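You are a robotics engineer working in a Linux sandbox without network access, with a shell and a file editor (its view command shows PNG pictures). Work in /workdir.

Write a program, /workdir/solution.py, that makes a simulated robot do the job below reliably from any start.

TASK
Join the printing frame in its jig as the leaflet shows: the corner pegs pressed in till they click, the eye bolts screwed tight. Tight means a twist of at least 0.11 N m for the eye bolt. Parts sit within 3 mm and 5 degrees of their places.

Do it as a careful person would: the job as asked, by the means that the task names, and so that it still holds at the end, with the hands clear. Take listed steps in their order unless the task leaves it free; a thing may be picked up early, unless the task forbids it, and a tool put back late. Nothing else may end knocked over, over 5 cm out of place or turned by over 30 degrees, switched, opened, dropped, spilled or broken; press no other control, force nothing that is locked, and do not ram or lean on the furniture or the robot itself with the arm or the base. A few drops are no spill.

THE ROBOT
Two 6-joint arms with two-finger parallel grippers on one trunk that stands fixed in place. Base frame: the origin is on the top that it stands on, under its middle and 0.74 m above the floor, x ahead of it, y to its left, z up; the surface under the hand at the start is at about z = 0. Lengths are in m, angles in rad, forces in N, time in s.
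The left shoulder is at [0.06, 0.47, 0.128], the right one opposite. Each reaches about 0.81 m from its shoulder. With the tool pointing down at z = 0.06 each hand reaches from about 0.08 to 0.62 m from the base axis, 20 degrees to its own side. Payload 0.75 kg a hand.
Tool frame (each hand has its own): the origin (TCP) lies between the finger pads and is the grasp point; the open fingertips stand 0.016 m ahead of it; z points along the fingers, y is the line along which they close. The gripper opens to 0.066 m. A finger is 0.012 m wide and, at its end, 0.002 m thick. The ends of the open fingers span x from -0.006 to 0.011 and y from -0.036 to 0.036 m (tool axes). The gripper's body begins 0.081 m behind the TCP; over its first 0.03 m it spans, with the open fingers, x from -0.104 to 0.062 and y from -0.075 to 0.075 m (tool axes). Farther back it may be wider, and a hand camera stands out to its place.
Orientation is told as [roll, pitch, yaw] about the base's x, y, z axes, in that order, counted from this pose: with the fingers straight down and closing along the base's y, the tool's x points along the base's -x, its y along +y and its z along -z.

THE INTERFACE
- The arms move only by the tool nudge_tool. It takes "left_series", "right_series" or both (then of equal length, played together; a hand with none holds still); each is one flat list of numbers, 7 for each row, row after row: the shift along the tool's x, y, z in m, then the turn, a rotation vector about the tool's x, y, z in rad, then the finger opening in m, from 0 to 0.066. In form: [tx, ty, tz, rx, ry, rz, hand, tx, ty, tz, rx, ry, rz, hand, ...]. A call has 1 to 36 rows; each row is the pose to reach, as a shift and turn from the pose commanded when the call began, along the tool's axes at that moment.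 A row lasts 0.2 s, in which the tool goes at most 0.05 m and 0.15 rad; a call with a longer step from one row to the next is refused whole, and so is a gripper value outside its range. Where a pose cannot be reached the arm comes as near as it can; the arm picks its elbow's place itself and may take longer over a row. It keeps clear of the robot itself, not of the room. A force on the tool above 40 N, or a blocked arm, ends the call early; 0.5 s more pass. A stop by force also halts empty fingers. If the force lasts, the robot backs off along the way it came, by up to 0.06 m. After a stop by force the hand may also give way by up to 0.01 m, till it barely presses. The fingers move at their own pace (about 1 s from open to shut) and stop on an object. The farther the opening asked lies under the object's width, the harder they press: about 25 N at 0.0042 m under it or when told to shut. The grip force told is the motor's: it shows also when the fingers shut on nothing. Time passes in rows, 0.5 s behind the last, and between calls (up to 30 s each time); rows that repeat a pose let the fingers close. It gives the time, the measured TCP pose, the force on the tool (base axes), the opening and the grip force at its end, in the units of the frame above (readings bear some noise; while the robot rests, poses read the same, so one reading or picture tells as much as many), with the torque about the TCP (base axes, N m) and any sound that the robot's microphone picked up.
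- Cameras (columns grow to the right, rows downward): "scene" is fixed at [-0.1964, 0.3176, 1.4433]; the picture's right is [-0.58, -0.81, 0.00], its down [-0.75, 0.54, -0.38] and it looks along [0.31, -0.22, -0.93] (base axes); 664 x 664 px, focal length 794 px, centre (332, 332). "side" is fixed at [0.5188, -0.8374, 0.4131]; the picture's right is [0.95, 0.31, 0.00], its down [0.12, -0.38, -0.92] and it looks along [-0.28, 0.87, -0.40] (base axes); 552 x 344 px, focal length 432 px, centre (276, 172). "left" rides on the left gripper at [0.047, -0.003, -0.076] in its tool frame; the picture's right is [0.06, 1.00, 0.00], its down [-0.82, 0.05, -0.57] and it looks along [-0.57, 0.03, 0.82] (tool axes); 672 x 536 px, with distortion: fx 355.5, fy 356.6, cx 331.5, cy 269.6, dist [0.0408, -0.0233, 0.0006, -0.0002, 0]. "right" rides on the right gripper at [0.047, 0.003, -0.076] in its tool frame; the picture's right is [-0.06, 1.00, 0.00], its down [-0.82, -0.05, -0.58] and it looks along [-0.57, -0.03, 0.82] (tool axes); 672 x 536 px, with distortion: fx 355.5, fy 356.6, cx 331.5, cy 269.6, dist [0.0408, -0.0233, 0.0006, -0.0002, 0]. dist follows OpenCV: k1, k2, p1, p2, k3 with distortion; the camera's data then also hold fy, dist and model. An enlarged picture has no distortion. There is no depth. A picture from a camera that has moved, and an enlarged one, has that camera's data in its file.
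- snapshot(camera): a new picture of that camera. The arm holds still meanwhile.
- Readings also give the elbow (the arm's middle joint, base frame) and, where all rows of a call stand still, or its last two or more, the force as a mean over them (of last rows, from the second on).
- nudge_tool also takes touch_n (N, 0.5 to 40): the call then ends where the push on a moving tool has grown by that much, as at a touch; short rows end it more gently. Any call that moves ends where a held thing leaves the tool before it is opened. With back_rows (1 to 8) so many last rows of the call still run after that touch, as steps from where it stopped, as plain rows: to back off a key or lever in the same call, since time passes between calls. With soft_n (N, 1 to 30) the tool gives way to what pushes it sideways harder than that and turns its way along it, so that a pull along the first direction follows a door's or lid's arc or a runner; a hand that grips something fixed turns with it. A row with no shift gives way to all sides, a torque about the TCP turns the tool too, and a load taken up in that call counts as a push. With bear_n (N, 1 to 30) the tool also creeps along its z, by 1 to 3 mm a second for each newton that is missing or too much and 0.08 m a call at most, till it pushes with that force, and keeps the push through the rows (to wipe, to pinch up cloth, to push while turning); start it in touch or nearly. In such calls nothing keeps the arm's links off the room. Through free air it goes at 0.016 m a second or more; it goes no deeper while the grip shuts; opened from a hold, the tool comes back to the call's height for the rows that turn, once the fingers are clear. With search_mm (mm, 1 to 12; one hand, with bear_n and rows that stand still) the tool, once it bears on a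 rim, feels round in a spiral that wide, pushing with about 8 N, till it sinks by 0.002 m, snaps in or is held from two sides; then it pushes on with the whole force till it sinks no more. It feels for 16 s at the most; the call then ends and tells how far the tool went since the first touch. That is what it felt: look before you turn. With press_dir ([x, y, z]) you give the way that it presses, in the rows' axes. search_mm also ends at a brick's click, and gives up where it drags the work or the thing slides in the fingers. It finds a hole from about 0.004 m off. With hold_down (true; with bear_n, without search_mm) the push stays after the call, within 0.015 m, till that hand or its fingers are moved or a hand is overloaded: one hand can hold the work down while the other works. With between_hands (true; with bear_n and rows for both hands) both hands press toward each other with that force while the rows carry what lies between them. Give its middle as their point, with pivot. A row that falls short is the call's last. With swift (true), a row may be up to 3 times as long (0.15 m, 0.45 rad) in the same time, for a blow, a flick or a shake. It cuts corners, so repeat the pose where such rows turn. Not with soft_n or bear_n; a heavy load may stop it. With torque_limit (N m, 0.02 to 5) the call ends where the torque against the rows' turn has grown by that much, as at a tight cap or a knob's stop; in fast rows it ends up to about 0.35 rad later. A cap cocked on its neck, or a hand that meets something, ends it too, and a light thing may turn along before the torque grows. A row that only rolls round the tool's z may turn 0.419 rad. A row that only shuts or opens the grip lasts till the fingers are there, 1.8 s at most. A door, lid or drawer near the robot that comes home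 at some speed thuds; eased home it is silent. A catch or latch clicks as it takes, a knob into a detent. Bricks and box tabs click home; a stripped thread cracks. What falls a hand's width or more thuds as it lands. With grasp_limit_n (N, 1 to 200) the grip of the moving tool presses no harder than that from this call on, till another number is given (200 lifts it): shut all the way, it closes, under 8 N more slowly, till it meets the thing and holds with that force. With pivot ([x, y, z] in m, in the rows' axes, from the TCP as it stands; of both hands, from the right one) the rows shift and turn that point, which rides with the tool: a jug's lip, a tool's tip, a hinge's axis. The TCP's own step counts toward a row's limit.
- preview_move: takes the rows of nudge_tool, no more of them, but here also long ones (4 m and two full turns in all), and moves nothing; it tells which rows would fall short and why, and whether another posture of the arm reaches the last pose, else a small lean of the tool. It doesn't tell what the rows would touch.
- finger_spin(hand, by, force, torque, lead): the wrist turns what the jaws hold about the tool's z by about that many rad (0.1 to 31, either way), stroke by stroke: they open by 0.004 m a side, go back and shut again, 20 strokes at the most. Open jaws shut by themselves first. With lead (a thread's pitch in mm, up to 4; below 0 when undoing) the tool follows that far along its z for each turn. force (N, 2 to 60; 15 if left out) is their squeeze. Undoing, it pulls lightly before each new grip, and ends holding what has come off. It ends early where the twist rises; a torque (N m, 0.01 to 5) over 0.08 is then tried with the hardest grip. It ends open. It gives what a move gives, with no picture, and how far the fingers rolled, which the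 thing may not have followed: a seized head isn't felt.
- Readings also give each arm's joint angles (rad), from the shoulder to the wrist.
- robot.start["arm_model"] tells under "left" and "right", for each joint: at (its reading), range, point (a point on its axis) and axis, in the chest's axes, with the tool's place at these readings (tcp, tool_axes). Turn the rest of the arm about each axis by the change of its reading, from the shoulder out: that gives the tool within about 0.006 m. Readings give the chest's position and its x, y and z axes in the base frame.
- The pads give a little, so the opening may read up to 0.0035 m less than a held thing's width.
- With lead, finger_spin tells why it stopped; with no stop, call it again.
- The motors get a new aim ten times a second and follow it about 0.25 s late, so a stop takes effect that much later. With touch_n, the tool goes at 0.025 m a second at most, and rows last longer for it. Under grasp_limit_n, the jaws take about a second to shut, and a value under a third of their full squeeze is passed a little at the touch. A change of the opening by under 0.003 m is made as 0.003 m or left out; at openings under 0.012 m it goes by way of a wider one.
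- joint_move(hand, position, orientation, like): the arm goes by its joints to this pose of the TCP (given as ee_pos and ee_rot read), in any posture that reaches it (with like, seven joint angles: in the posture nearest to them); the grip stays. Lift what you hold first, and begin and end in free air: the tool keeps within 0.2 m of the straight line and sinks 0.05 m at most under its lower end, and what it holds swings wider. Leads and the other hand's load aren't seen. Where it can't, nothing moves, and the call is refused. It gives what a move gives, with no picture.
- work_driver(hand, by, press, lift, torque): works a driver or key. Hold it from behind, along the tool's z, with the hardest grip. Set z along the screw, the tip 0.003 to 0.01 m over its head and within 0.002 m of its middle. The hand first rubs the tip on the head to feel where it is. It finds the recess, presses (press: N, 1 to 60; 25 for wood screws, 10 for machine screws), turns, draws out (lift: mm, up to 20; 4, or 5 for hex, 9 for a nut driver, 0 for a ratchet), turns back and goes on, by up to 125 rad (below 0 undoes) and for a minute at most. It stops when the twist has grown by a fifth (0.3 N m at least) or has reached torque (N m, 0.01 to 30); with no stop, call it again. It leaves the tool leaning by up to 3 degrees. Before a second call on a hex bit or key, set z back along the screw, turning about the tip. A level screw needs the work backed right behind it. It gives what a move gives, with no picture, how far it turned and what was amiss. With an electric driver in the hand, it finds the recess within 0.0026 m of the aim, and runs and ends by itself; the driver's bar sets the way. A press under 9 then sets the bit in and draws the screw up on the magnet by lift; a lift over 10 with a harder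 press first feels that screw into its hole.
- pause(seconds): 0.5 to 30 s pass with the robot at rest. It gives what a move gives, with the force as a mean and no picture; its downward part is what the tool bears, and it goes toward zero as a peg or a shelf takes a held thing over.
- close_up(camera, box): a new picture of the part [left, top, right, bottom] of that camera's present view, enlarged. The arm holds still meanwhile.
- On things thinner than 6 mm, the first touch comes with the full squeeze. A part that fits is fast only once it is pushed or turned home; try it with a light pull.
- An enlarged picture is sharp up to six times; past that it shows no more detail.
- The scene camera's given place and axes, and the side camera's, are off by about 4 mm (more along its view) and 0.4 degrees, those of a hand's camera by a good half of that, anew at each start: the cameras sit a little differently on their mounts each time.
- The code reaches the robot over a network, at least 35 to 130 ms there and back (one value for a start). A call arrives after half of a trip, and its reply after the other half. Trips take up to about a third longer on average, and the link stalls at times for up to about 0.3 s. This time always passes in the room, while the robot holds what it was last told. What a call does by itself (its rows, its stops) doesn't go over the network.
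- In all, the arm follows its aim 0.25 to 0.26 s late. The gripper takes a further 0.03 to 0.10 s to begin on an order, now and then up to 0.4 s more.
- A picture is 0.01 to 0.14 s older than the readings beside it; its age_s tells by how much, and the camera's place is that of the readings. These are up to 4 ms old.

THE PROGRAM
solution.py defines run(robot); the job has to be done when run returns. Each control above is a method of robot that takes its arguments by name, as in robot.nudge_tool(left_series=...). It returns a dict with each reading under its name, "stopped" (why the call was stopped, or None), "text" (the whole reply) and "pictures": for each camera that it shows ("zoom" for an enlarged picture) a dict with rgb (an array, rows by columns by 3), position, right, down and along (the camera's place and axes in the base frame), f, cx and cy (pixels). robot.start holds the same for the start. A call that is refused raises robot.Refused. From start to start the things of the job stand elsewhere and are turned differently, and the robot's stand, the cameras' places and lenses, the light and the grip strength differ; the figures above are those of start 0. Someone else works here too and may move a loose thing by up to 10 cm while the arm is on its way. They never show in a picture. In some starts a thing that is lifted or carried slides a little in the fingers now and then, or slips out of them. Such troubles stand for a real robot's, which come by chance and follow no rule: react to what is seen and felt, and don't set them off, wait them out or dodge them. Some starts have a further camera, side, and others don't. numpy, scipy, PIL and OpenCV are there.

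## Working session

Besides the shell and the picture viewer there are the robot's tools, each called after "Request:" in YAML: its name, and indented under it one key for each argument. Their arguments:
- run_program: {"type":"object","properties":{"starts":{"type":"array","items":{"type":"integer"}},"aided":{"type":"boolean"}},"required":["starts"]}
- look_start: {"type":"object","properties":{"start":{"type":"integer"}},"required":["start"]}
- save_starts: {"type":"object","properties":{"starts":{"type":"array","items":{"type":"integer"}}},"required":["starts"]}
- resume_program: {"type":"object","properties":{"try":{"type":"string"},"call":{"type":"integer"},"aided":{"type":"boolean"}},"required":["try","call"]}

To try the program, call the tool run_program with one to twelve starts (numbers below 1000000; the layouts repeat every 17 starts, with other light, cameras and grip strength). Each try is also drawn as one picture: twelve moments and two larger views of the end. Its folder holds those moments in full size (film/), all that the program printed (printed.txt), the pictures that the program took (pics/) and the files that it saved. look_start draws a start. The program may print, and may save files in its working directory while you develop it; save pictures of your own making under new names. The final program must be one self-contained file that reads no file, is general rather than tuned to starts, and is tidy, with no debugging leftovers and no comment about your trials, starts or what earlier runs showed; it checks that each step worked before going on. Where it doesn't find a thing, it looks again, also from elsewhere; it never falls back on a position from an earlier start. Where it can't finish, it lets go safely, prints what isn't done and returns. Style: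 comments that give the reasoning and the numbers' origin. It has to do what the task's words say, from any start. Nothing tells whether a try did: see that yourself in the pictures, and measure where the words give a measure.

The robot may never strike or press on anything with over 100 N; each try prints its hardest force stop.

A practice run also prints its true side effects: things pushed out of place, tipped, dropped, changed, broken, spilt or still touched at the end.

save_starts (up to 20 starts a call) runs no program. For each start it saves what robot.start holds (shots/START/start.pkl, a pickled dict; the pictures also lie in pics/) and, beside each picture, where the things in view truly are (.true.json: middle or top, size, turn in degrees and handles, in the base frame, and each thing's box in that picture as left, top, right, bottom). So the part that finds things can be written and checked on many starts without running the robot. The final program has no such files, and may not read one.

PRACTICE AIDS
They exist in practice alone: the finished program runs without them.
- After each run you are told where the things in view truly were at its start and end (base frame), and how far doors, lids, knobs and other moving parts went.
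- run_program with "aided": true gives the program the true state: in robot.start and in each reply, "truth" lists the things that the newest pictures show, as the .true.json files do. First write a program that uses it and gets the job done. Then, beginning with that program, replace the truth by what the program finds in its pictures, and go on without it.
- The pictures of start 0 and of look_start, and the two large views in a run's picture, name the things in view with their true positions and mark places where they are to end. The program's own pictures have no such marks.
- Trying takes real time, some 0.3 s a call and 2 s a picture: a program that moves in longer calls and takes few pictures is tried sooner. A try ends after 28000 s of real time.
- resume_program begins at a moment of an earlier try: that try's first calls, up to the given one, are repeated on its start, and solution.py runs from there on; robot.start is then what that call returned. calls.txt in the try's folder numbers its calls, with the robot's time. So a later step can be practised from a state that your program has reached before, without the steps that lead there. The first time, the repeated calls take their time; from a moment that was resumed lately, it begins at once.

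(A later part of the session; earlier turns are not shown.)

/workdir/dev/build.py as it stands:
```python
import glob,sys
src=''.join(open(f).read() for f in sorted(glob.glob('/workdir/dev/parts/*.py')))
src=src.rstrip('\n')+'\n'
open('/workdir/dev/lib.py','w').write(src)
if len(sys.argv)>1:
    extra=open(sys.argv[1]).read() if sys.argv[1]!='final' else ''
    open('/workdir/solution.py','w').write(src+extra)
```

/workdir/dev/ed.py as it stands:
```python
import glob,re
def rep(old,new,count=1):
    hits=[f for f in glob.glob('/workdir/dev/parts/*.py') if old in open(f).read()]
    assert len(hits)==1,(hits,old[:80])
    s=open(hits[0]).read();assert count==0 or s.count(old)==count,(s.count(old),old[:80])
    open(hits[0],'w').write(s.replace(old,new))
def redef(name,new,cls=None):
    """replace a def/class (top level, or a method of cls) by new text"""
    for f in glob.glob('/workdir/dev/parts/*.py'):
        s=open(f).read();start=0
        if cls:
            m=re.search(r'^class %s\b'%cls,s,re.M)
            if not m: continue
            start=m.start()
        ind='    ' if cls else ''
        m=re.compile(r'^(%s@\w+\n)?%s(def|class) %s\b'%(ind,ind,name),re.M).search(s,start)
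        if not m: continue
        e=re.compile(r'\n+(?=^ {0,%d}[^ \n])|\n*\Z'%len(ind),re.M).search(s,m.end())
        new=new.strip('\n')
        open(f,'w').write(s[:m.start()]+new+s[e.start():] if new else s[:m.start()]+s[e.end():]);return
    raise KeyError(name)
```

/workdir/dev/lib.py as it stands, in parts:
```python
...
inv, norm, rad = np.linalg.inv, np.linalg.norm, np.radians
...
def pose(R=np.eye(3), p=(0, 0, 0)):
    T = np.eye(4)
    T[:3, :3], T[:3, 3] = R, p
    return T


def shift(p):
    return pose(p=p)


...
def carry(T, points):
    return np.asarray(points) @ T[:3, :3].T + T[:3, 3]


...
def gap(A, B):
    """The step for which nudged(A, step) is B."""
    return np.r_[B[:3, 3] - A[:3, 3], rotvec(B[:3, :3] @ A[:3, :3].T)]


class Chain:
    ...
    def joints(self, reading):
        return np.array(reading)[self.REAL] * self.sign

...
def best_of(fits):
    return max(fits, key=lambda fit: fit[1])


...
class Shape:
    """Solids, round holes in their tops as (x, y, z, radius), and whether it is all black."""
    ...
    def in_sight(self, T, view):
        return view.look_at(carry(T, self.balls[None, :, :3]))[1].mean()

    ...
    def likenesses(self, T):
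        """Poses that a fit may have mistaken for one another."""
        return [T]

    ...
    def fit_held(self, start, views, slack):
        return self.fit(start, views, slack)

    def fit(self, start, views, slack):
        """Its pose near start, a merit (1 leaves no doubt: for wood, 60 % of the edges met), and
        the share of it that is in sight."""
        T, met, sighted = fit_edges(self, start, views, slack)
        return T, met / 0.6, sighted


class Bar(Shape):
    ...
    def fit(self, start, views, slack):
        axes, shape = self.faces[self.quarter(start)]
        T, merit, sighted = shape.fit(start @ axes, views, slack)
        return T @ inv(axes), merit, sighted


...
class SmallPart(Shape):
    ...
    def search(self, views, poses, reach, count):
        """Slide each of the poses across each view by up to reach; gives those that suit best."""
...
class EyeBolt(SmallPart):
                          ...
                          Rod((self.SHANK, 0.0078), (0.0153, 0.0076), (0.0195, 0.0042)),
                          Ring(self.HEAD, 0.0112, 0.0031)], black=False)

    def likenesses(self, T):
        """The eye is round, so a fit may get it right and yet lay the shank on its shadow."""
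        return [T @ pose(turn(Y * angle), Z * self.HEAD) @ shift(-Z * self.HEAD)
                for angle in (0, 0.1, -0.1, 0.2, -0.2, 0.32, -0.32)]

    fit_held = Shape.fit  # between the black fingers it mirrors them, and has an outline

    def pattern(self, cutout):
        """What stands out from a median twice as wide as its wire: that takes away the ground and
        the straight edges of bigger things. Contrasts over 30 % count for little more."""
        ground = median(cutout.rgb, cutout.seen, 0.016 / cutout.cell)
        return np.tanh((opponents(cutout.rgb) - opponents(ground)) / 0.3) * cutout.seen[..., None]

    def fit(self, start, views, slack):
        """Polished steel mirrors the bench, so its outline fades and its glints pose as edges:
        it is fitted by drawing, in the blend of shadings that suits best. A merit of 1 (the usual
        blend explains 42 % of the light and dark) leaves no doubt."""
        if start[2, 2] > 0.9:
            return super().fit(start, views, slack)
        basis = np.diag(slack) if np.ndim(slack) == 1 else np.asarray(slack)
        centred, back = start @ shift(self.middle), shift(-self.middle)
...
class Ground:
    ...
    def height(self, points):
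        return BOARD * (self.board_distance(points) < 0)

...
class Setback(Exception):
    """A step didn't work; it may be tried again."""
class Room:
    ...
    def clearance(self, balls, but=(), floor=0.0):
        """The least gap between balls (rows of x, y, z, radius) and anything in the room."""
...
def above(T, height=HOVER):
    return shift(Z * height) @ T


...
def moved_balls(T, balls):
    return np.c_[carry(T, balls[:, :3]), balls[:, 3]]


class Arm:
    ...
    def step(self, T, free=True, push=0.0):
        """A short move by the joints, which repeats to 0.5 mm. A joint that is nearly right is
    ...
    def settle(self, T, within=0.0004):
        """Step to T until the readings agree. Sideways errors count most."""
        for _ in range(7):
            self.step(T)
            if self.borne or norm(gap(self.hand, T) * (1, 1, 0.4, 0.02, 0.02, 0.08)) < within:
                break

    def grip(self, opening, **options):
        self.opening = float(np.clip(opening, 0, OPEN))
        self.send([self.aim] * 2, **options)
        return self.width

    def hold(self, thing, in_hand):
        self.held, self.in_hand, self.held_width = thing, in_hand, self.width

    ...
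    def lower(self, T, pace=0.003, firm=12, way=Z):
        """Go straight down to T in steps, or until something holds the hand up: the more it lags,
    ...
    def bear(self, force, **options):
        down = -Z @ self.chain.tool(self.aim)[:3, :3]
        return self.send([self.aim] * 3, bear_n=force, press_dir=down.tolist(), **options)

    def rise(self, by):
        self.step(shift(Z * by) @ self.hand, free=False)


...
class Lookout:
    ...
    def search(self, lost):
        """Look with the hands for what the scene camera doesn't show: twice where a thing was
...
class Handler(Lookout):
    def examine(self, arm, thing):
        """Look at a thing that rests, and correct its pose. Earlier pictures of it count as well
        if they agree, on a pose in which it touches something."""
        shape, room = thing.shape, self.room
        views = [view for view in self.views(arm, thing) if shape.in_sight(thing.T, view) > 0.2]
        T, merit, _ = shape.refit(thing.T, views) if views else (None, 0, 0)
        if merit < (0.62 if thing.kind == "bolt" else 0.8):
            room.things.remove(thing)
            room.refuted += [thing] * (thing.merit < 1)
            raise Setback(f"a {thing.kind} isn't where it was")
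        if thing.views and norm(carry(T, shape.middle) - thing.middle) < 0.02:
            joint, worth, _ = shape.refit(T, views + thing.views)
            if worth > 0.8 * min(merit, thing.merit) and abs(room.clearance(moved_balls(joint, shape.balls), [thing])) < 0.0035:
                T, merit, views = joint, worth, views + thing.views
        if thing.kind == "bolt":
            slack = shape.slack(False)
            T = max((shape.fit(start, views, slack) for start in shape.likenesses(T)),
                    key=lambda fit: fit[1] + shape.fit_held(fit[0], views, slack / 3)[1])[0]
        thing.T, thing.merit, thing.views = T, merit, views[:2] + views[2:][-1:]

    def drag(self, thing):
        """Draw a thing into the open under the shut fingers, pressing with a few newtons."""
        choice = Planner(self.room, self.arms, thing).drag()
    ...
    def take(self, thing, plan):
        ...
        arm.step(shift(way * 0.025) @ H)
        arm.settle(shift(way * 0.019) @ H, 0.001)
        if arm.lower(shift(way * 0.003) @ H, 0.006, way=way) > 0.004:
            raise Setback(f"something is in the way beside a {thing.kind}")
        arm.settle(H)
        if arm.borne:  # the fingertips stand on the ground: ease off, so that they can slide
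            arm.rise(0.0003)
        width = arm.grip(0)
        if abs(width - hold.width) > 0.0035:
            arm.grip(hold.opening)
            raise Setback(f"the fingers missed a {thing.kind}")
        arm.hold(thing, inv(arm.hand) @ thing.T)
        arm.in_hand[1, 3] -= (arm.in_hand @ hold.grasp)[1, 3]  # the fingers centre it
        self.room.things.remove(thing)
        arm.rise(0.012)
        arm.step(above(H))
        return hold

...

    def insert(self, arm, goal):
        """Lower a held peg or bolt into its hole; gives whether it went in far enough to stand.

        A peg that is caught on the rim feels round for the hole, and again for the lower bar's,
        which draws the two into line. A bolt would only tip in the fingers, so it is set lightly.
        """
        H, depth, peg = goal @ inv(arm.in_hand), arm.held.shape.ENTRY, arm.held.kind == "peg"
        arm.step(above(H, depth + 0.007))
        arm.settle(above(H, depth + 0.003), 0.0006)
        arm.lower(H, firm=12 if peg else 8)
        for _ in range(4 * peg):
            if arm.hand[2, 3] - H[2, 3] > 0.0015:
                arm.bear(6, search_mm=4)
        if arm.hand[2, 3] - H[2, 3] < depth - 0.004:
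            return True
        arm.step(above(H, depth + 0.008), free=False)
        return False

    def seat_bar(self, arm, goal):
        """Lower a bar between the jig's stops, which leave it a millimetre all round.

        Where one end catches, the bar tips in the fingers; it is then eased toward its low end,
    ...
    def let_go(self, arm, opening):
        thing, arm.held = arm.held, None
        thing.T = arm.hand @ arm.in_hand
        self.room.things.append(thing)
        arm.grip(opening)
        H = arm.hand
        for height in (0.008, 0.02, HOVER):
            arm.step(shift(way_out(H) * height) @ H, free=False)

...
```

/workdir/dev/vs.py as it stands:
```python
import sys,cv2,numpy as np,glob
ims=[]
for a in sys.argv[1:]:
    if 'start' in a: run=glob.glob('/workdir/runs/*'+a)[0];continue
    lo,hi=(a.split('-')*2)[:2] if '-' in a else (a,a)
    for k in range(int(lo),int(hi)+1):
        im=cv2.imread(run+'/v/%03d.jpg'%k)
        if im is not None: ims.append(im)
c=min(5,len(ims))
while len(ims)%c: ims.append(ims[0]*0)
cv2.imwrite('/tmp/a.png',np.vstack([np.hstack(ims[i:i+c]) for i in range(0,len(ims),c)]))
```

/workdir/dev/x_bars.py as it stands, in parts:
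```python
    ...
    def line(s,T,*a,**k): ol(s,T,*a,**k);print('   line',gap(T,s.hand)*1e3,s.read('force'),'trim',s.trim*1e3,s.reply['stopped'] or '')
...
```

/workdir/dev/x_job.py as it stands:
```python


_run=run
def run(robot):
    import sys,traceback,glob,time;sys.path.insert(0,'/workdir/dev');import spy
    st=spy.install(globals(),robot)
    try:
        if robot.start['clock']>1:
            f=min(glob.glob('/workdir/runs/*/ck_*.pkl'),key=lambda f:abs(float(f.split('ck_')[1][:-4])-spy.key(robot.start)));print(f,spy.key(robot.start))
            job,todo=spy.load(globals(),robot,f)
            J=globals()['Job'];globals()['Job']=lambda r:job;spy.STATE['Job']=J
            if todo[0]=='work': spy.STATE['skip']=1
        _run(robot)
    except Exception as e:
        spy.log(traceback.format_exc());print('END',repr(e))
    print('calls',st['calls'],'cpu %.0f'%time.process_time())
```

View /tmp/b.png

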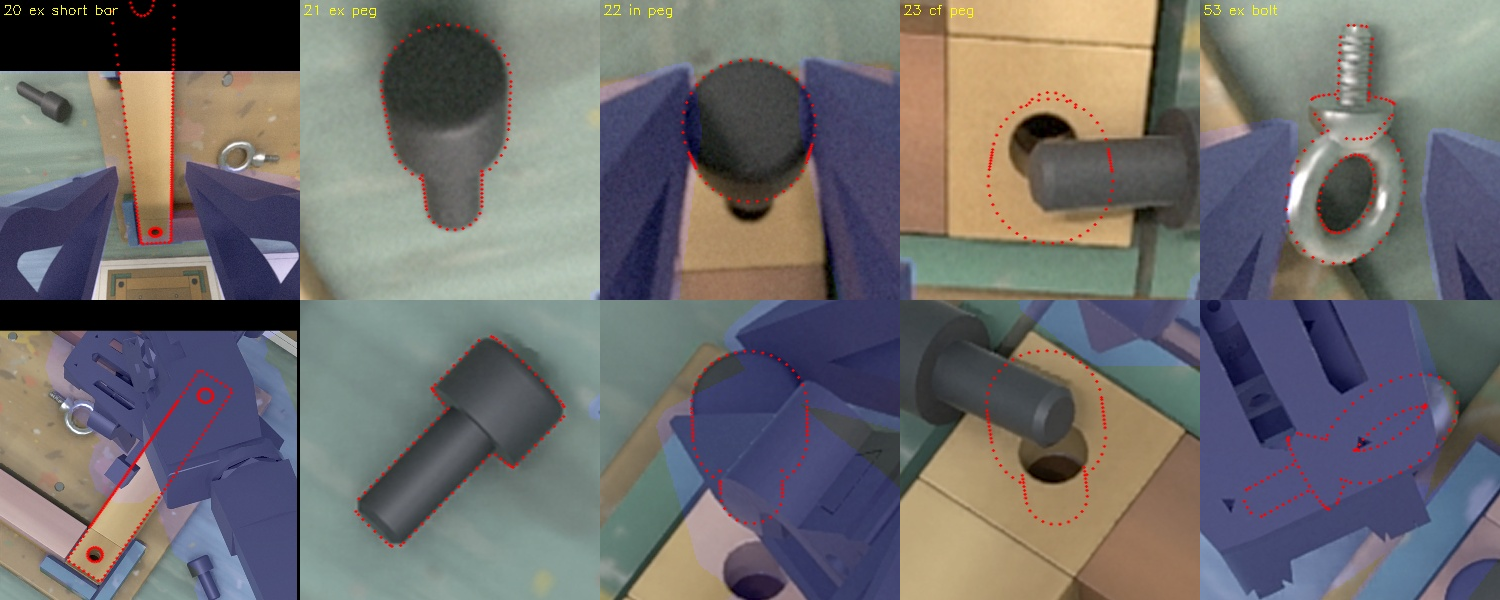

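```bash
cd /workdir/dev; ./lg 034_start3 150 | grep -v "^ *File\|^    \| thing \|PUT_ASIDE\|CHECKP" | sed -n '/#1016 SETBACK/,$p' | cut -c1-130 | head -50; ./py vs.py 034_start3 61-65
```

```text
#1016 SETBACK the fingers missed a bolt @ take < fetch < set_small < work < run < run < <module> < _run_code < _
 #1025 RECOUNT 
 #1043 SEARCH 
 #1043 SET_SMALL right eye bolt
 #1043 TAKE bolt [275.9 161.7 8.4] cpu 226
 #1043 HOVER 
 examine bolt [-0.2 0.1 0.3 20.3 26.8 -7.5] merit 0.77/0.98 nv 2 askew n 21 v 57
 examine bolt [ 0.1 0.2 0.1 16.2 -17.7 24.5] merit 1.04/1.16 nv 3 askew n 28 v 58
 lower left -0.1
 #1062 grip 0.0 -> 4.1 32.3 moved [-1.1 -0.2 -0.2 -3.3 6.5 -1.7]
 took left 0.005 tilts 0.31 0.30 to [254.1 175.3 6.4]
 #1064 LAY_DOWN 
 lower left -0.3
 #1073 LET_GO 
 #1074 grip 15.0 -> 14.7 0.1 moved [ 0.5 1.2 -1.2 6. -3.8 -0.4]
 examine bolt [ 4.2 0.3 -2.1 273.5 672. -100.1] merit 1.20/0.89 nv 1 n 21 v 59
 #1079 TAKE bolt [274.2 191.6 7.8] cpu 250
 examine bolt [ 0.5 0.4 -1.2 11.6 8.6 -6.7] merit 1.01/0.86 nv 3 n 18 v 60
 lower left -0.0
 #1091 grip 0.0 -> 28.0 32.5 moved [-0.1 0.1 0. -0. 0. -0. ]
 took left 0.028 tilts 0.01 1.74 to [407.7 -48.2 28. ]
 in hand [ -0.2 0.2 -0.9 -10.6 -9.7 -21.2] merit 0.79 0.91 n 35 v 61
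 #1095 STAND_UP 
 #1099 grip 0.0 -> 0.0 25.9 moved [0. 0. 0. 0. 0. 0.]
 #1100 RECOUNT 
 #1118 SEARCH 
 #1118 SET_SMALL right eye bolt
 #1118 TAKE bolt [273.9 76.5 43.8] cpu 258
 examine bolt [ 1.1 1.4 -4.5 20.7 64.6 -3.5] merit 1.33/1.07 nv 2 n 23 v 62
 examine bolt [ 0.1 0.1 -0.5 6.5 11.4 0.8] merit 1.16/1.10 nv 3 n 23 v 63
 lower left 0.2
 #1133 grip 0.0 -> 28.0 33.4 moved [ 0. 0.4 -0.7 0. -0. -0. ]
 took left 0.028 tilts 0.01 0.00 to [148. 65.4 7.7]
 #1135 LAY_DOWN 
 lower left 0.2
 #1144 LET_GO 
 #1145 grip 38.0 -> 37.9 0.1 moved [-0.3 -0.5 0. -2.3 1.5 0. ]
 examine bolt [ 2.7 1.2 -3. -115.8 129.1 89.3] merit 0.62/0.90 nv 2 n 21 v 64
 #1150 TAKE bolt [172.7 72.4 4.5] cpu 277
 #1150 HOVER 
 examine bolt [0. 0. 0. 0. 0. 0.] merit 0.62/0.43 nv 2 n 7 v 65
Traceback (most recent call last):
```

View /tmp/a.png

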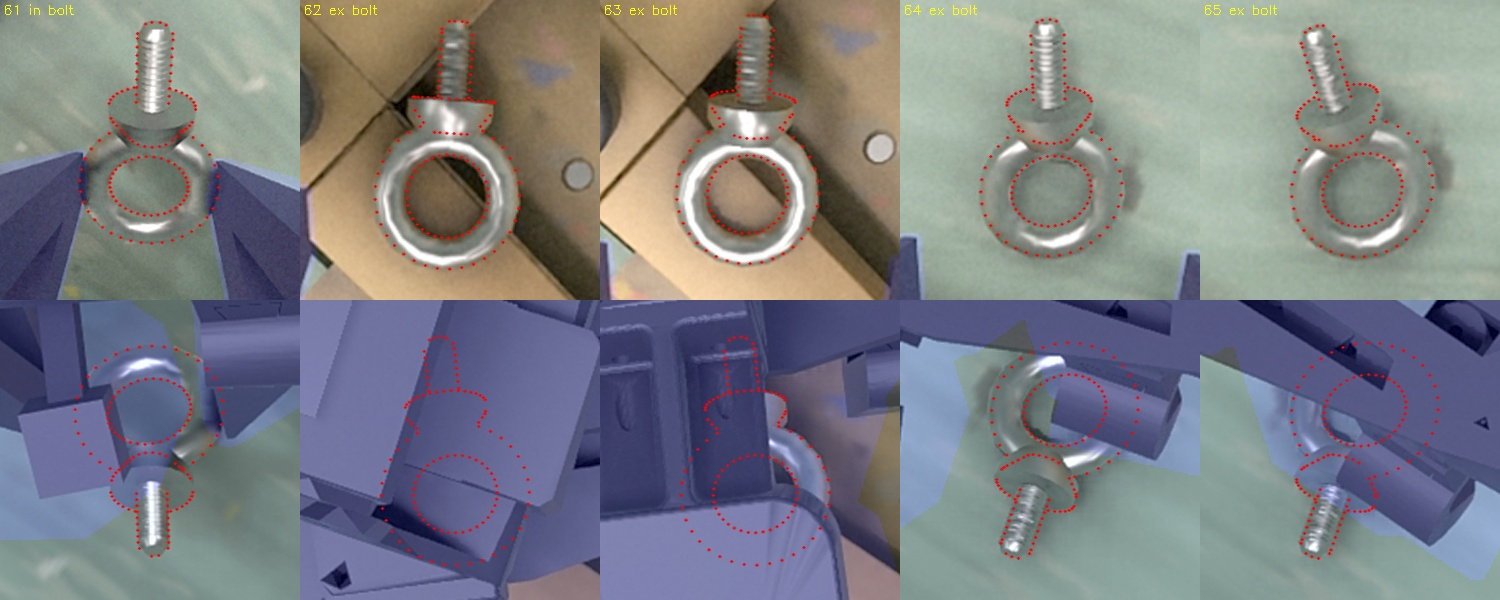

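```bash
cd /workdir/dev; cat > e_tmp.py <<'E'
from ed import *
redef('examine','''
    def examine(self, arm, thing):
        """Look at a thing that rests, and correct its pose. Earlier pictures of it count as well
        if they agree, on a pose in which it touches something."""
        shape, room = thing.shape, self.room
        views = [view for view in self.views(arm, thing) if shape.in_sight(thing.T, view) > 0.2]
        T, merit, _ = shape.refit(thing.T, views) if views else (None, 0, 0)
        if merit < (0.66 if thing.kind == "bolt" else 0.8):
            room.things.remove(thing)
            if thing.merit < 1:
                room.refuted.append(thing)
            raise Setback(f"a {thing.kind} isn't where it was")
        if thing.views and norm(carry(T, shape.middle) - thing.middle) < 0.02:
            joint, worth, _ = shape.refit(T, views + thing.views)
            if worth > 0.8 * min(merit, thing.merit) and abs(room.clearance(moved_balls(joint, shape.balls), [thing])) < 0.0035:
                T, merit, views = joint, worth, views + thing.views
        # The distance from the camera is the least sure; but nothing lies under the ground.
        points = carry(T, shape.corners)
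        sunk, ray = room.ground.height(points).min() - points[:, 2].min() - 0.001, views[0].eye - points.mean(0)
        thing.T, thing.merit = shift(ray * max(sunk, 0) / ray[2]) @ T, merit
        thing.views = views[:2] + views[2:][-1:]
''','Handler')
rep('''    fit_held = Shape.fit  # between the black fingers it mirrors them, and has an outline
''','''    fit_held = Shape.fit  # between the black fingers it mirrors them, and has an outline

    def refit(self, start, views):
        """Its shading and its outline may each mislead, but seldom both; so both are to judge."""
        slack = self.slack(False)
        fits = [self.fit(T, views, slack) for T in (start, *self.likenesses(super().refit(start, views)[0]))]
        return best_of((T, (merit + self.fit_held(T, views, slack / 3)[1]) / 2, sighted) for T, merit, sighted in fits)
''')
rep('''        if abs(width - hold.width) > 0.0035:
''','''        # Fingers aimed at a shank may meet the head or the collar instead, which does as well.
        if not hold.width - 0.0035 < width < max(hold.width + 0.0035, 0.018):
''')
rep('''        arm.grip(opening)
        H = arm.hand
''','''        arm.grip(max(opening, arm.width + 0.006))
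        H = arm.hand
''')
redef('insert','''
    def insert(self, arm, goal):
        """Lower a held peg or bolt into its hole; gives whether it went in far enough to stand.

        A peg that is caught on the rim feels round for the hole, and again for the lower bar's,
        which draws the two into line. A bolt would only tip in the fingers, so it is set lightly.
        A hand that sinks and yet strays by over 4 mm shows that the peg has tipped, too.
        """
        H, depth, peg = goal @ inv(arm.in_hand), arm.held.shape.ENTRY, arm.held.kind == "peg"
        arm.step(above(H, depth + 0.007))
        arm.settle(above(H, depth + 0.003), 0.0006)
        short, strayed = arm.lower(H, firm=12 if peg else 8), False
        for _ in range(4):
            if peg and short > 0.0015 and not strayed:
                arm.bear(6, search_mm=4)
                short, strayed = gap(H, arm.hand)[2], norm(gap(H, arm.hand)[:2]) > 0.0045
        if short < depth - 0.004 and not strayed:
            return True
        arm.rise(depth - short + 0.008)
        return False
''','Handler')
E
./py e_tmp.py; grep -h -A0 " bear " ../runs/03[234]*/log.txt | sed 's/.*\[//' | awk '{printf "%s,%s,%s  ",$1,$2,$3}' | fold -w 200; echo; cat > t_tmp.py <<'E'
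import numpy as np
np.set_printoptions(suppress=True,precision=1,linewidth=200)
d=np.loadtxt('/workdir/runs/034_start3/joints.txt')
import re
steps=[l for l in open('/workdir/runs/034_start3/log.txt') if re.search(r'#\d+ (step|push)',l)]
for l,r in zip(steps,d):
    n=int(l.split()[0][1:])
    if 268<=n<=277:
        q0,a0,g,a,q=r[2:32].reshape(5,6);print(n,'need',(g-q0)[:3]*1e3,'aim-g',(a-g)[:3]*1e3,'q-g',(q-g)*1e3,'trim',r[38:41]*1e3,r[44:47]*1e3)
E
./py t_tmp.py
```

```text
-1.3,-3.5,-9.5  1.2,3.4,-7.3  --,,  -0.3,-3.6,-0.2  --,,  2.3,0.9,-11.7  --,,  4.7,-3.,-12.1  -1.5,-0.3,-4.1  --,,  0.,-1.2,-0.3  --,,  -5.1,-0.3,-11.8  --,,  -1.2,0.,-12.3  --,,  -0.8,0.4,-3.3  --,, 
 -0.9,-3.3,-14.4  --,,  -3.4,1.5,-8.1  --,,  0.5,-0.3,-3.2  --,,  1.5,-0.5,-13.4  -0.9,-2.7,-2.5  --,,  0.4,-0.1,-13.2  --,,  -0.5,-0.2,-7.9  0.4,2.,-6.8  --,,  0.1,-0.1,-5.8  --,,  1.4,-0.7,-9.6  --,
,  -1.7,-2.4,-3.2  --,,  -2.3,1.3,-14.3  --,,  -1.1,-2.5,-13.3  --,,  -2.1,-1.2,-10.6  1.4,-1.4,-4.9  --,,  -0.4,0.6,-8.  --,,  -0.9,4.3,-14.3  --,,  0.3,0.7,-5.  -1.,-1.5,-2.3  --,,  2.2,-1.1,-6.1  -
-,,  0.5,3.1,-8.2  --,,  -3.7,2.4,-8.1  --,,  -0.2,-4.7,-6.4  --,,  0.,0.3,-6.1  --,,  0.2,0.4,-6.1  --,,  -0.6,0.,-7.6  --,,  -0.6,0.4,-5.7  -1.1,-2.3,-1.7  --,,  -0.6,-1.7,-13.9  --,,  -0.3,0.8,-6.5
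  --,,  1.3,-0.1,-0.1  -0.4,1.8,-4.  --,,  0.8,-1.2,-4.3  --,,  0.2,-0.1,-6.8  --,,  -0.3,-0.3,-7.4  --,,  0.5,-0.3,-5.2  --,,  1.,2.,-4.  --,,  -9.5,0.4,0.5  8.4,-4.3,-0.5  --,,  3.1,-0.,-9.  0.4,0.6
,-3.8  --,,  0.1,0.2,-5.9  --,,  -0.4,3.3,-4.9  --,,  -1.,1.6,-11.1  --,,  -1.4,-3.1,-9.  --,,  -0.3,1.5,-5.4  --,,  -0.8,-2.6,-11.6  2.2,2.5,-4.5  --,,  -0.1,-1.1,-5.7  --,,  0.5,2.4,-6.7  --,,  0.4,
1.6,-6.9  --,,  -0.7,-0.,-7.1  -0.9,0.9,-7.6  --,,  0.9,-2.,-13.7  --,,  -0.2,5.2,-5.1  --,,  0.,9.6,-11.5  --,,  -2.4,2.1,-7.2  --,,  -2.,0.2,-8.  --,,  -0.5,-1.2,-5.7  0.2,-2.1,-2.7  --,,  0.1,-0.,-
6.  --,,  0.2,0.3,-5.8  
268 need [ 13.   45.6 -53.5] aim-g [  1.8  -6.3 -18.4] q-g [ 1.2  1.  -1.6 -4.1  6.2  5.5] trim [-0.8 -0.6  1. ] [-0.1 -0.   2. ]
269 need [-1.2  3.   7.8] aim-g [-2.9 -6.7 -0.7] q-g [ 0.9 -0.   1.2  0.2 -0.4 -7.3] trim [-1.  -0.6  0.6] [ 0.  -0.   1.9]
270 need [-0.9  0.  -1.2] aim-g [ -3.2 -21.1  -9.6] q-g [-1.3 -0.1  3.2  3.9 -0.4 -5.5] trim [-0.6 -0.6  0.6] [-0.1 -0.   1.9]
271 need [ 1.3  0.1 -3.2] aim-g [  1.5 -21.1 -18. ] q-g [-1.4 -1.7 -2.6  3.2  2.8  1.6] trim [-0.2 -0.6  1.4] [ 0.  -0.   1.7]
272 need [1.4 1.7 2.6] aim-g [ 2.  -6.7 -0.6] q-g [ 0.2 -0.3  3.3 -5.9 -0.6  5.9] trim [-0.3 -0.5  0.4] [-0.   0.   1.5]
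273 need [-0.2  0.3 -3.3] aim-g [ -0.3 -21.  -17.9] q-g [ 0.6 -0.1 -4.9 -5.6  2.1  8.5] trim [-0.3 -0.5  1.9] [-0.   0.   1.2]
274 need [-0.6  0.1  4.9] aim-g [ -0.3 -21.   -0.7] q-g [ 0.7 -0.8  8.6  7.6 -5.9 -4.4] trim [-0.3 -0.5 -0.5] [-0.   0.   0.6]
275 need [-0.7  0.8 -8.6] aim-g [ -0.3 -21.  -17.9] q-g [ 0.8 -1.  -7.4 -7.3  6.6  9.5] trim [-0.3 -0.5  1.7] [-0.   0.   0.1]
276 need [-0.8  1.4  8.1] aim-g [-0.3 -6.6 -2. ] q-g [ 0.5 -1.7  5.2  5.2 -2.9 -5. ] trim [-0.3 -0.5  1.7] [-0.   0.   0.1]
277 need [-0.5  4.7 -0.9] aim-g [-0.3 -6.6 -8.5] q-g [ 0.8  2.7 -2.2  0.2  5.2  2.7] trim [-0.3 -0.5  1.7] [-0.   0.   0.1]
```

```bash
cd /workdir/dev; cat > e_tmp.py <<'E'
from ed import *
rep("strays by over 4 mm","strays by over 6 mm")
rep("norm(gap(H, arm.hand)[:2]) > 0.0045","norm(gap(H, arm.hand)[:2]) > 0.0062")
E
./py e_tmp.py; ./py build.py x_job.py; ./py -c "import lib"; rm -rf ../runs/0[012]*/pics ../runs/03[0-3]*/pics; du -sh ../runs
```

```text
7.0G	../runs
```

Request:
run_program:
  starts: [1,2,4,5,6,10,11,12,14,15]
  aided: true

```text
start 1: the program ran to its end; ended at 1350 s after 956 calls; force stops 0; side effects: none; picture: runs/035_start1/film.png
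truly, at the start (base frame, m): pale long bar middle [0.227, 0.207, 0.012], turned 179.0 degrees; dark long bar middle [0.272, 0.298, 0.012], turned 6.0 degrees; short bar middle [0.365, -0.206, 0.012], turned -92.0 degrees; short bar middle [0.278, -0.273, 0.012], turned -99.0 degrees; corner peg middle [0.196, -0.148, 0.008], turned 42.0 degrees; corner peg middle [0.474, -0.381, 0.008], turned -36.0 degrees; corner peg middle [0.213, -0.109, 0.014], turned -178.0 degrees; corner peg middle [0.229, -0.16, 0.008], turned -108.0 degrees; eye bolt middle [0.291, -0.072, 0.019], turned 26.0 degrees; eye bolt middle [0.286, 0.446, 0.007], turned 160.0 degrees; peg holder middle [0.335, -0.37, 0.015], turned -90.0 degrees; frame leaflet middle [0.581, -0.008, 0.133], turned -89.0 degrees; eye bolt holder middle [0.335, 0.37, 0.012], turned -90.0 degrees; lid middle [0.67, -0.61, 0.081], turned -80.0 degrees
truly, at the end (base frame, m): pale long bar middle [0.26, 0.0, 0.024], turned 90.0 degrees; dark long bar middle [0.41, 0.001, 0.024], turned -90.0 degrees; short bar middle [0.336, 0.105, 0.024], turned 90.0 degrees; short bar middle [0.334, -0.105, 0.024], turned -90.0 degrees; corner peg middle [0.409, -0.104, 0.031], turned 142.0 degrees; corner peg middle [0.259, -0.105, 0.031], turned 124.0 degrees; corner peg middle [0.26, 0.105, 0.031], turned -54.0 degrees; corner peg middle [0.411, 0.106, 0.031], turned -68.0 degrees; eye bolt middle [0.41, 0.051, 0.046], turned 2.0 degrees; eye bolt middle [0.41, -0.049, 0.046], turned 29.0 degrees; peg holder middle [0.335, -0.37, 0.015], turned -90.0 degrees; eye bolt holder middle [0.335, 0.37, 0.012], turned -90.0 degrees; lid middle [0.67, -0.61, 0.081], turned -80.0 degrees; empty brown ink tub middle [0.67, -0.61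, 0.041], turned -80.0 degrees
The frame is joined.
calls [956] cpu 101

start 2: the program ran to its end; ended at 1343 s after 910 calls; force stops 0; side effects: none; picture: runs/035_start2/film.png
truly, at the start (base frame, m): pale long bar middle [0.234, 0.162, 0.012], turned 176.0 degrees; dark long bar middle [0.305, 0.246, 0.012], turned -2.0 degrees; short bar middle [0.143, -0.201, 0.012], turned -114.0 degrees; short bar middle [0.03, -0.316, 0.012], turned 77.0 degrees; corner peg middle [0.328, -0.288, 0.008], turned -31.0 degrees; corner peg middle [0.281, -0.463, 0.008], turned 77.0 degrees; corner peg middle [0.455, -0.375, 0.008], turned -99.0 degrees; corner peg middle [0.325, -0.471, 0.008], turned 143.0 degrees; eye bolt middle [0.393, 0.196, 0.007], turned -83.0 degrees; eye bolt middle [0.317, 0.097, 0.015], turned 153.0 degrees; frame leaflet middle [0.583, -0.116, 0.133], turned -87.0 degrees; peg holder middle [0.285, -0.42, 0.015], turned -90.0 degrees; eye bolt holder middle [0.285, 0.32, 0.012], turned -90.0 degrees
truly, at the end (base frame, m): pale long bar middle [0.21, -0.05, 0.024], turned 90.0 degrees; dark long bar middle [0.36, -0.05, 0.024], turned 89.0 degrees; short bar middle [0.285, 0.055, 0.024], turned 90.0 degrees; short bar middle [0.284, -0.155, 0.024], turned 90.0 degrees; corner peg middle [0.361, 0.055, 0.031], turned -173.0 degrees; corner peg middle [0.359, -0.155, 0.031], turned 128.0 degrees; corner peg middle [0.21, 0.055, 0.031], turned -179.0 degrees; corner peg middle [0.209, -0.155, 0.031], turned 134.0 degrees; eye bolt middle [0.359, -0.1, 0.046], turned 15.0 degrees; eye bolt middle [0.36, 0.0, 0.046], turned -1.0 degrees; peg holder middle [0.285, -0.42, 0.015], turned -90.0 degrees; eye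 bolt holder middle [0.285, 0.32, 0.012], turned -90.0 degrees; lid middle [0.62, -0.66, 0.081], turned -80.0 degrees; empty brown ink tub middle [0.62, -0.66, 0.041], turned -80.0 degrees; frame leaflet middle [0.589, -0.115, 0.133], turned -86.0 degrees
Setback: the near right peg doesn't stand in its hole.
The frame is joined.
calls [910] cpu 138

start 4: the program ran to its end; ended at 1059 s after 660 calls; force stops 0; side effects: none; picture: runs/035_start4/film.png
truly, at the start (base frame, m): pale long bar middle [0.187, 0.095, 0.012], turned -172.0 degrees; dark long bar middle [0.52, 0.189, 0.012], turned -6.0 degrees; short bar middle [0.173, -0.294, 0.012], turned -142.0 degrees; short bar middle [0.449, -0.357, 0.012], turned 1.0 degrees; corner peg middle [0.392, -0.327, 0.008], turned 67.0 degrees; corner peg middle [0.218, -0.477, 0.008], turned 169.0 degrees; corner peg middle [0.27, -0.571, 0.008], turned -106.0 degrees; corner peg middle [0.311, -0.323, 0.008], turned -45.0 degrees; eye bolt middle [0.433, 0.277, 0.007], turned -131.0 degrees; eye bolt middle [0.428, 0.061, 0.011], turned 0.0 degrees; peg holder middle [0.331, -0.504, 0.015], turned -92.0 degrees; eye bolt holder middle [0.335, 0.27, 0.012], turned -90.0 degrees; frame leaflet middle [0.611, -0.183, 0.133], turned -90.0 degrees
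truly, at the end (base frame, m): pale long bar middle [0.259, -0.101, 0.024], turned -90.0 degrees; dark long bar middle [0.409, -0.101, 0.024], turned -90.0 degrees; short bar middle [0.334, 0.004, 0.024], turned -90.0 degrees; short bar middle [0.335, -0.206, 0.024], turned 90.0 degrees; corner peg middle [0.409, 0.004, 0.031], turned -167.0 degrees; corner peg middle [0.218, -0.477, 0.008], turned 169.0 degrees; corner peg middle [0.27, -0.571, 0.008], turned -106.0 degrees; corner peg middle [0.259, 0.004, 0.031], turned -50.0 degrees; eye bolt middle [0.433, 0.277, 0.007], turned -131.0 degrees; eye bolt middle [0.409, 0.089, 0.007], turned 123.0 degrees; peg holder middle [0.331, -0.504, 0.015], turned -92.0 degrees; eye bolt holder middle [0.335, 0.27, 0.012], turned -90.0 degrees; frame leaflet middle [0.611, -0.183, 0.133], turned -90.0 degrees; lid middle [0.67, -0.71, 0.081], turned -80.0 degrees
Setback: a short bar isn't where it was.
Setback: the right arm refuses a move: it found no way there; nothing moved.
Setback: the right arm refuses a move: it found no way there; nothing moved.
Setback: the right arm refuses a move: it found no way there; nothing moved.
Setback: the right arm refuses a move: it found no way there; nothing moved.
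Setback: the right arm refuses a move: it found no way there; nothing moved.
Setback: the right arm refuses a move: it found no way there; nothing moved.
Setback: the right arm refuses a move: it found no way there; nothing moved.
Setback: the right arm refuses a move: it found no way there; nothing moved.
Not done: far right peg, near right peg, left eye bolt, right eye bolt.
calls [652] cpu 117

start 5: the program ran to its end; ended at 1463 s after 1016 calls; force stops 0; side effects: none; picture: runs/035_start5/film.png
truly, at the start (base frame, m): pale long bar middle [0.362, 0.29, 0.012], turned -2.0 degrees; dark long bar middle [0.371, 0.389, 0.012], turned -11.0 degrees; short bar middle [0.474, 0.036, 0.012], turned -176.0 degrees; short bar middle [0.158, -0.332, 0.012], turned -103.0 degrees; corner peg middle [0.204, 0.054, 0.008], turned -77.0 degrees; corner peg middle [0.352, -0.133, 0.008], turned 67.0 degrees; corner peg middle [0.128, -0.197, 0.008], turned 12.0 degrees; corner peg middle [0.376, -0.337, 0.008], turned 33.0 degrees; eye bolt middle [0.397, 0.053, 0.019], turned 118.0 degrees; eye bolt middle [0.209, 0.174, 0.009], turned 172.0 degrees; peg holder middle [0.217, -0.219, 0.015], turned -82.0 degrees; eye bolt holder middle [0.335, 0.47, 0.012], turned -90.0 degrees; frame leaflet middle [0.634, 0.058, 0.133], turned -95.0 degrees
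truly, at the end (base frame, m): pale long bar middle [0.26, 0.101, 0.024], turned 90.0 degrees; dark long bar middle [0.41, 0.101, 0.024], turned 89.0 degrees; short bar middle [0.336, 0.206, 0.024], turned -90.0 degrees; short bar middle [0.334, -0.004, 0.024], turned -90.0 degrees; corner peg middle [0.411, 0.206, 0.031], turned 99.0 degrees; corner peg middle [0.26, 0.206, 0.031], turned -145.0 degrees; corner peg middle [0.259, -0.004, 0.031], turned -43.0 degrees; corner peg middle [0.409, -0.004, 0.031], turned -169.0 degrees; eye bolt middle [0.41, 0.151, 0.046], turned 1.0 degrees; eye bolt middle [0.409, 0.051, 0.046], turned 76.0 degrees; eye bolt holder middle [0.335, 0.47, 0.012], turned -90.0 degrees; peg holder middle [0.217, -0.219, 0.015], turned -82.0 degrees; lid middle [0.67, -0.51, 0.081], turned -80.0 degrees; empty brown ink tub middle [0.67, -0.51, 0.041], turned -80.0 degrees
Setback: the fingers missed a bolt.
The frame is joined.
calls [1016] cpu 157

start 6: the program ran to its end; ended at 1391 s after 1071 calls; force stops 0; side effects: none; picture: runs/035_start6/film.png
truly, at the start (base frame, m): pale long bar middle [0.303, 0.221, 0.012], turned -1.0 degrees; dark long bar middle [0.262, 0.278, 0.012], turned -2.0 degrees; short bar middle [0.178, -0.192, 0.012], turned -101.0 degrees; short bar middle [0.467, -0.266, 0.012], turned -119.0 degrees; corner peg middle [0.289, -0.43, 0.008], turned -157.0 degrees; corner peg middle [0.321, -0.171, 0.008], turned 123.0 degrees; corner peg middle [0.187, -0.267, 0.008], turned 12.0 degrees; corner peg middle [0.406, -0.165, 0.008], turned -20.0 degrees; eye bolt middle [0.446, 0.389, 0.007], turned -99.0 degrees; eye bolt middle [0.359, 0.427, 0.007], turned 46.0 degrees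; peg holder middle [0.335, -0.37, 0.015], turned -90.0 degrees; frame leaflet middle [0.576, 0.114, 0.133], turned -90.0 degrees; eye bolt holder middle [0.335, 0.37, 0.012], turned -90.0 degrees
truly, at the end (base frame, m): pale long bar middle [0.26, -0.001, 0.024], turned 90.0 degrees; dark long bar middle [0.41, 0.0, 0.024], turned 90.0 degrees; short bar middle [0.336, 0.105, 0.024], turned -90.0 degrees; short bar middle [0.335, -0.105, 0.024], turned -90.0 degrees; corner peg middle [0.26, -0.106, 0.031], turned -53.0 degrees; corner peg middle [0.26, 0.104, 0.031], turned -70.0 degrees; corner peg middle [0.41, -0.105, 0.031], turned 129.0 degrees; corner peg middle [0.411, 0.105, 0.031], turned -114.0 degrees; eye bolt middle [0.411, 0.05, 0.046], turned -133.0 degrees; eye bolt middle [0.41, -0.05, 0.046], turned 0.0 degrees; peg holder middle [0.335, -0.37, 0.015], turned -90.0 degrees; eye bolt holder middle [0.335, 0.37, 0.012], turned -90.0 degrees; lid middle [0.67, -0.61, 0.081], turned -80.0 degrees; empty brown ink tub middle [0.67, -0.61, 0.041], turned -80.0 degrees; frame leaflet middle [0.576, 0.114, 0.133], turned -90.0 degrees
The frame is joined.
calls [1071] cpu 119

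start 10: the program ran to its end; ended at 1411 s after 996 calls; force stops 0; side effects: none; picture: runs/035_start10/film.png
truly, at the start (base frame, m): pale long bar middle [0.293, 0.232, 0.012], turned -2.0 degrees; dark long bar middle [0.157, 0.293, 0.012], turned -3.0 degrees; short bar middle [0.081, -0.258, 0.012], turned -165.0 degrees; short bar middle [0.52, -0.398, 0.012], turned 170.0 degrees; corner peg middle [0.292, -0.191, 0.008], turned -63.0 degrees; corner peg middle [0.25, -0.442, 0.008], turned 152.0 degrees; corner peg middle [0.443, -0.259, 0.008], turned -105.0 degrees; corner peg middle [0.36, -0.17, 0.008], turned -135.0 degrees; eye bolt middle [0.413, 0.161, 0.007], turned 97.0 degrees; eye bolt middle [0.191, 0.161, 0.007], turned 96.0 degrees; peg holder middle [0.285, -0.37, 0.015], turned -90.0 degrees; frame leaflet middle [0.581, 0.035, 0.133], turned -96.0 degrees; eye bolt holder middle [0.285, 0.37, 0.012], turned -90.0 degrees
truly, at the end (base frame, m): pale long bar middle [0.21, -0.001, 0.024], turned -90.0 degrees; dark long bar middle [0.36, 0.0, 0.024], turned -91.0 degrees; short bar middle [0.286, 0.105, 0.024], turned -90.0 degrees; short bar middle [0.284, -0.105, 0.024], turned -90.0 degrees; corner peg middle [0.21, 0.104, 0.032], turned -35.0 degrees; corner peg middle [0.209, -0.106, 0.031], turned 144.0 degrees; corner peg middle [0.359, -0.105, 0.031], turned 135.0 degrees; corner peg middle [0.361, 0.105, 0.031], turned -131.0 degrees; eye bolt middle [0.36, 0.05, 0.046], turned 121.0 degrees; eye bolt middle [0.359, -0.05, 0.046], turned 29.0 degrees; peg holder middle [0.285, -0.37, 0.015], turned -90.0 degrees; eye bolt holder middle [0.285, 0.37, 0.012], turned -90.0 degrees; lid middle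 [0.62, -0.61, 0.081], turned -80.0 degrees; empty brown ink tub middle [0.62, -0.61, 0.041], turned -80.0 degrees
Setback: the near right peg doesn't stand in its hole.
The frame is joined.
calls [996] cpu 155

start 11: the program ran to its end; ended at 1216 s after 935 calls; force stops 0; side effects: none; picture: runs/035_start11/film.png
truly, at the start (base frame, m): pale long bar middle [0.376, 0.294, 0.012], turned -6.0 degrees; dark long bar middle [0.305, 0.375, 0.012], turned 0.0 degrees; short bar middle [0.149, 0.016, 0.012], turned 173.0 degrees; short bar middle [0.166, -0.276, 0.012], turned 11.0 degrees; corner peg middle [0.467, -0.227, 0.008], turned 12.0 degrees; corner peg middle [0.485, -0.292, 0.008], turned -42.0 degrees; corner peg middle [0.261, -0.101, 0.008], turned 98.0 degrees; corner peg middle [0.474, 0.033, 0.008], turned 49.0 degrees; eye bolt middle [0.325, 0.081, 0.019], turned 27.0 degrees; eye bolt middle [0.24, 0.441, 0.007], turned -134.0 degrees; peg holder middle [0.335, -0.27, 0.015], turned -90.0 degrees; frame leaflet middle [0.634, 0.077, 0.133], turned -95.0 degrees; eye bolt holder middle [0.335, 0.47, 0.012], turned -90.0 degrees
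truly, at the end (base frame, m): pale long bar middle [0.26, 0.1, 0.024], turned -90.0 degrees; dark long bar middle [0.41, 0.1, 0.024], turned 90.0 degrees; short bar middle [0.336, 0.205, 0.024], turned 90.0 degrees; short bar middle [0.335, -0.005, 0.024], turned 90.0 degrees; corner peg middle [0.41, -0.005, 0.031], turned -55.0 degrees; corner peg middle [0.26, -0.005, 0.031], turned -164.0 degrees; corner peg middle [0.26, 0.205, 0.032], turned -94.0 degrees; corner peg middle [0.411, 0.205, 0.031], turned 64.0 degrees; eye bolt middle [0.411, 0.15, 0.046], turned 121.0 degrees; eye bolt middle [0.41, 0.05, 0.046], turned -166.0 degrees; eye bolt holder middle [0.335, 0.47, 0.012], turned -90.0 degrees; peg holder middle [0.335, -0.27, 0.015], turned -90.0 degrees; lid middle [0.67, -0.51, 0.081], turned -80.0 degrees; empty brown ink tub middle [0.67, -0.51, 0.041], turned -80.0 degrees
The frame is joined.
calls [935] cpu 72

start 12: the program ran to its end; ended at 1438 s after 978 calls; force stops 0; side effects: none; picture: runs/035_start12/film.png
truly, at the start (base frame, m): pale long bar middle [0.328, 0.285, 0.012], turned 167.0 degrees; dark long bar middle [0.282, 0.366, 0.012], turned -1.0 degrees; short bar middle [0.345, -0.133, 0.012], turned -92.0 degrees; short bar middle [0.356, -0.232, 0.012], turned 82.0 degrees; corner peg middle [0.132, -0.239, 0.008], turned 160.0 degrees; corner peg middle [0.373, -0.36, 0.008], turned 134.0 degrees; corner peg middle [0.201, -0.274, 0.008], turned -161.0 degrees; corner peg middle [0.439, -0.035, 0.008], turned 81.0 degrees; eye bolt middle [0.232, 0.148, 0.019], turned 128.0 degrees; eye bolt middle [0.337, 0.509, 0.007], turned -167.0 degrees; peg holder middle [0.285, -0.32, 0.015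], turned -90.0 degrees; frame leaflet middle [0.581, 0.029, 0.133], turned -91.0 degrees; eye bolt holder middle [0.273, 0.464, 0.012], turned -76.0 degrees
truly, at the end (base frame, m): pale long bar middle [0.21, 0.051, 0.024], turned 90.0 degrees; dark long bar middle [0.36, 0.051, 0.024], turned -91.0 degrees; short bar middle [0.285, 0.156, 0.024], turned -90.0 degrees; short bar middle [0.284, -0.054, 0.024], turned -90.0 degrees; corner peg middle [0.21, 0.156, 0.031], turned -123.0 degrees; corner peg middle [0.209, -0.054, 0.031], turned 150.0 degrees; corner peg middle [0.359, -0.054, 0.031], turned 133.0 degrees; corner peg middle [0.361, 0.156, 0.031], turned -115.0 degrees; eye bolt middle [0.36, 0.101, 0.046], turned -1.0 degrees; eye bolt middle [0.359, 0.001, 0.046], turned 74.0 degrees; eye bolt holder middle [0.273, 0.464, 0.012], turned -76.0 degrees; peg holder middle [0.285, -0.32, 0.015], turned -90.0 degrees; lid middle [0.62, -0.56, 0.081], turned -80.0 degrees; empty brown ink tub middle [0.62, -0.56, 0.041], turned -80.0 degrees
Setback: the left arm can't reach there.
The frame is joined.
calls [978] cpu 149

start 14: the program ran to its end; ended at 1436 s after 1111 calls; force stops 0; side effects: none; picture: runs/035_start14/film.png
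truly, at the start (base frame, m): pale long bar middle [0.185, 0.301, 0.012], turned -165.0 degrees; dark long bar middle [0.469, 0.374, 0.012], turned -168.0 degrees; short bar middle [0.25, -0.183, 0.012], turned 80.0 degrees; short bar middle [0.525, -0.324, 0.012], turned 5.0 degrees; corner peg middle [0.503, -0.109, 0.008], turned -56.0 degrees; corner peg middle [0.214, 0.045, 0.015], turned -168.0 degrees; corner peg middle [0.172, -0.303, 0.008], turned 110.0 degrees; corner peg middle [0.222, -0.066, 0.008], turned -37.0 degrees; eye bolt middle [0.373, 0.568, 0.007], turned -95.0 degrees; eye bolt middle [0.46, 0.476, 0.007], turned 145.0 degrees; peg holder middle [0.335, -0.27, 0.015], turned -90.0 degrees; frame leaflet middle [0.631, 0.063, 0.133], turned -91.0 degrees; eye bolt holder middle [0.335, 0.47, 0.012], turned -90.0 degrees
truly, at the end (base frame, m): pale long bar middle [0.26, 0.1, 0.024], turned 90.0 degrees; dark long bar middle [0.41, 0.1, 0.024], turned 89.0 degrees; short bar middle [0.336, 0.205, 0.024], turned -90.0 degrees; short bar middle [0.334, -0.005, 0.024], turned -90.0 degrees; corner peg middle [0.409, -0.005, 0.031], turned -171.0 degrees; corner peg middle [0.411, 0.205, 0.031], turned 53.0 degrees; corner peg middle [0.259, -0.005, 0.031], turned -147.0 degrees; corner peg middle [0.26, 0.205, 0.031], turned 37.0 degrees; eye bolt middle [0.409, 0.05, 0.046], turned -61.0 degrees; eye bolt middle [0.41, 0.15, 0.046], turned -1.0 degrees; eye bolt holder middle [0.335, 0.47, 0.012], turned -90.0 degrees; peg holder middle [0.335, -0.27, 0.015], turned -90.0 degrees; lid middle [0.67, -0.51, 0.081], turned -80.0 degrees; empty brown ink tub middle [0.67, -0.51, 0.041], turned -80.0 degrees
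The frame is joined.
calls [1111] cpu 109

start 15: the program ran to its end; ended at 1472 s after 1021 calls; force stops 0; side effects: none; picture: runs/035_start15/film.png
truly, at the start (base frame, m): pale long bar middle [0.526, 0.427, 0.012], turned -121.0 degrees; dark long bar middle [0.256, 0.625, 0.012], turned -14.0 degrees; short bar middle [0.376, -0.063, 0.012], turned -34.0 degrees; short bar middle [0.168, -0.327, 0.012], turned -106.0 degrees; corner peg middle [0.156, -0.127, 0.008], turned 87.0 degrees; corner peg middle [0.29, -0.248, 0.008], turned -59.0 degrees; corner peg middle [0.12, -0.059, 0.008], turned 107.0 degrees; corner peg middle [0.329, -0.317, 0.008], turned -103.0 degrees; eye bolt middle [0.114, 0.33, 0.007], turned -118.0 degrees; eye bolt middle [0.389, 0.1, 0.019], turned -35.0 degrees; peg holder middle [0.252, -0.212, 0.015], turned -78.0 degrees; frame leaflet middle [0.593, 0.068, 0.133], turned -88.0 degrees; eye bolt holder middle [0.285, 0.52, 0.012], turned -90.0 degrees
truly, at the end (base frame, m): pale long bar middle [0.21, 0.15, 0.024], turned 90.0 degrees; dark long bar middle [0.361, 0.15, 0.024], turned -90.0 degrees; short bar middle [0.286, 0.255, 0.024], turned -90.0 degrees; short bar middle [0.286, 0.045, 0.024], turned 90.0 degrees; corner peg middle [0.21, 0.255, 0.031], turned -94.0 degrees; corner peg middle [0.361, 0.045, 0.031], turned 146.0 degrees; corner peg middle [0.361, 0.255, 0.031], turned 75.0 degrees; corner peg middle [0.21, 0.045, 0.031], turned 179.0 degrees; eye bolt middle [0.361, 0.1, 0.046], turned 0.0 degrees; eye bolt middle [0.361, 0.2, 0.046], turned 0.0 degrees; eye bolt holder middle [0.285, 0.52, 0.012], turned -90.0 degrees; lid middle [0.62, -0.46, 0.081],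 turned -80.0 degrees; empty brown ink tub middle [0.62, -0.46, 0.041], turned -80.0 degrees; peg holder middle [0.253, -0.212, 0.015], turned -78.0 degrees
The frame is joined.
calls [1021] cpu 146
```

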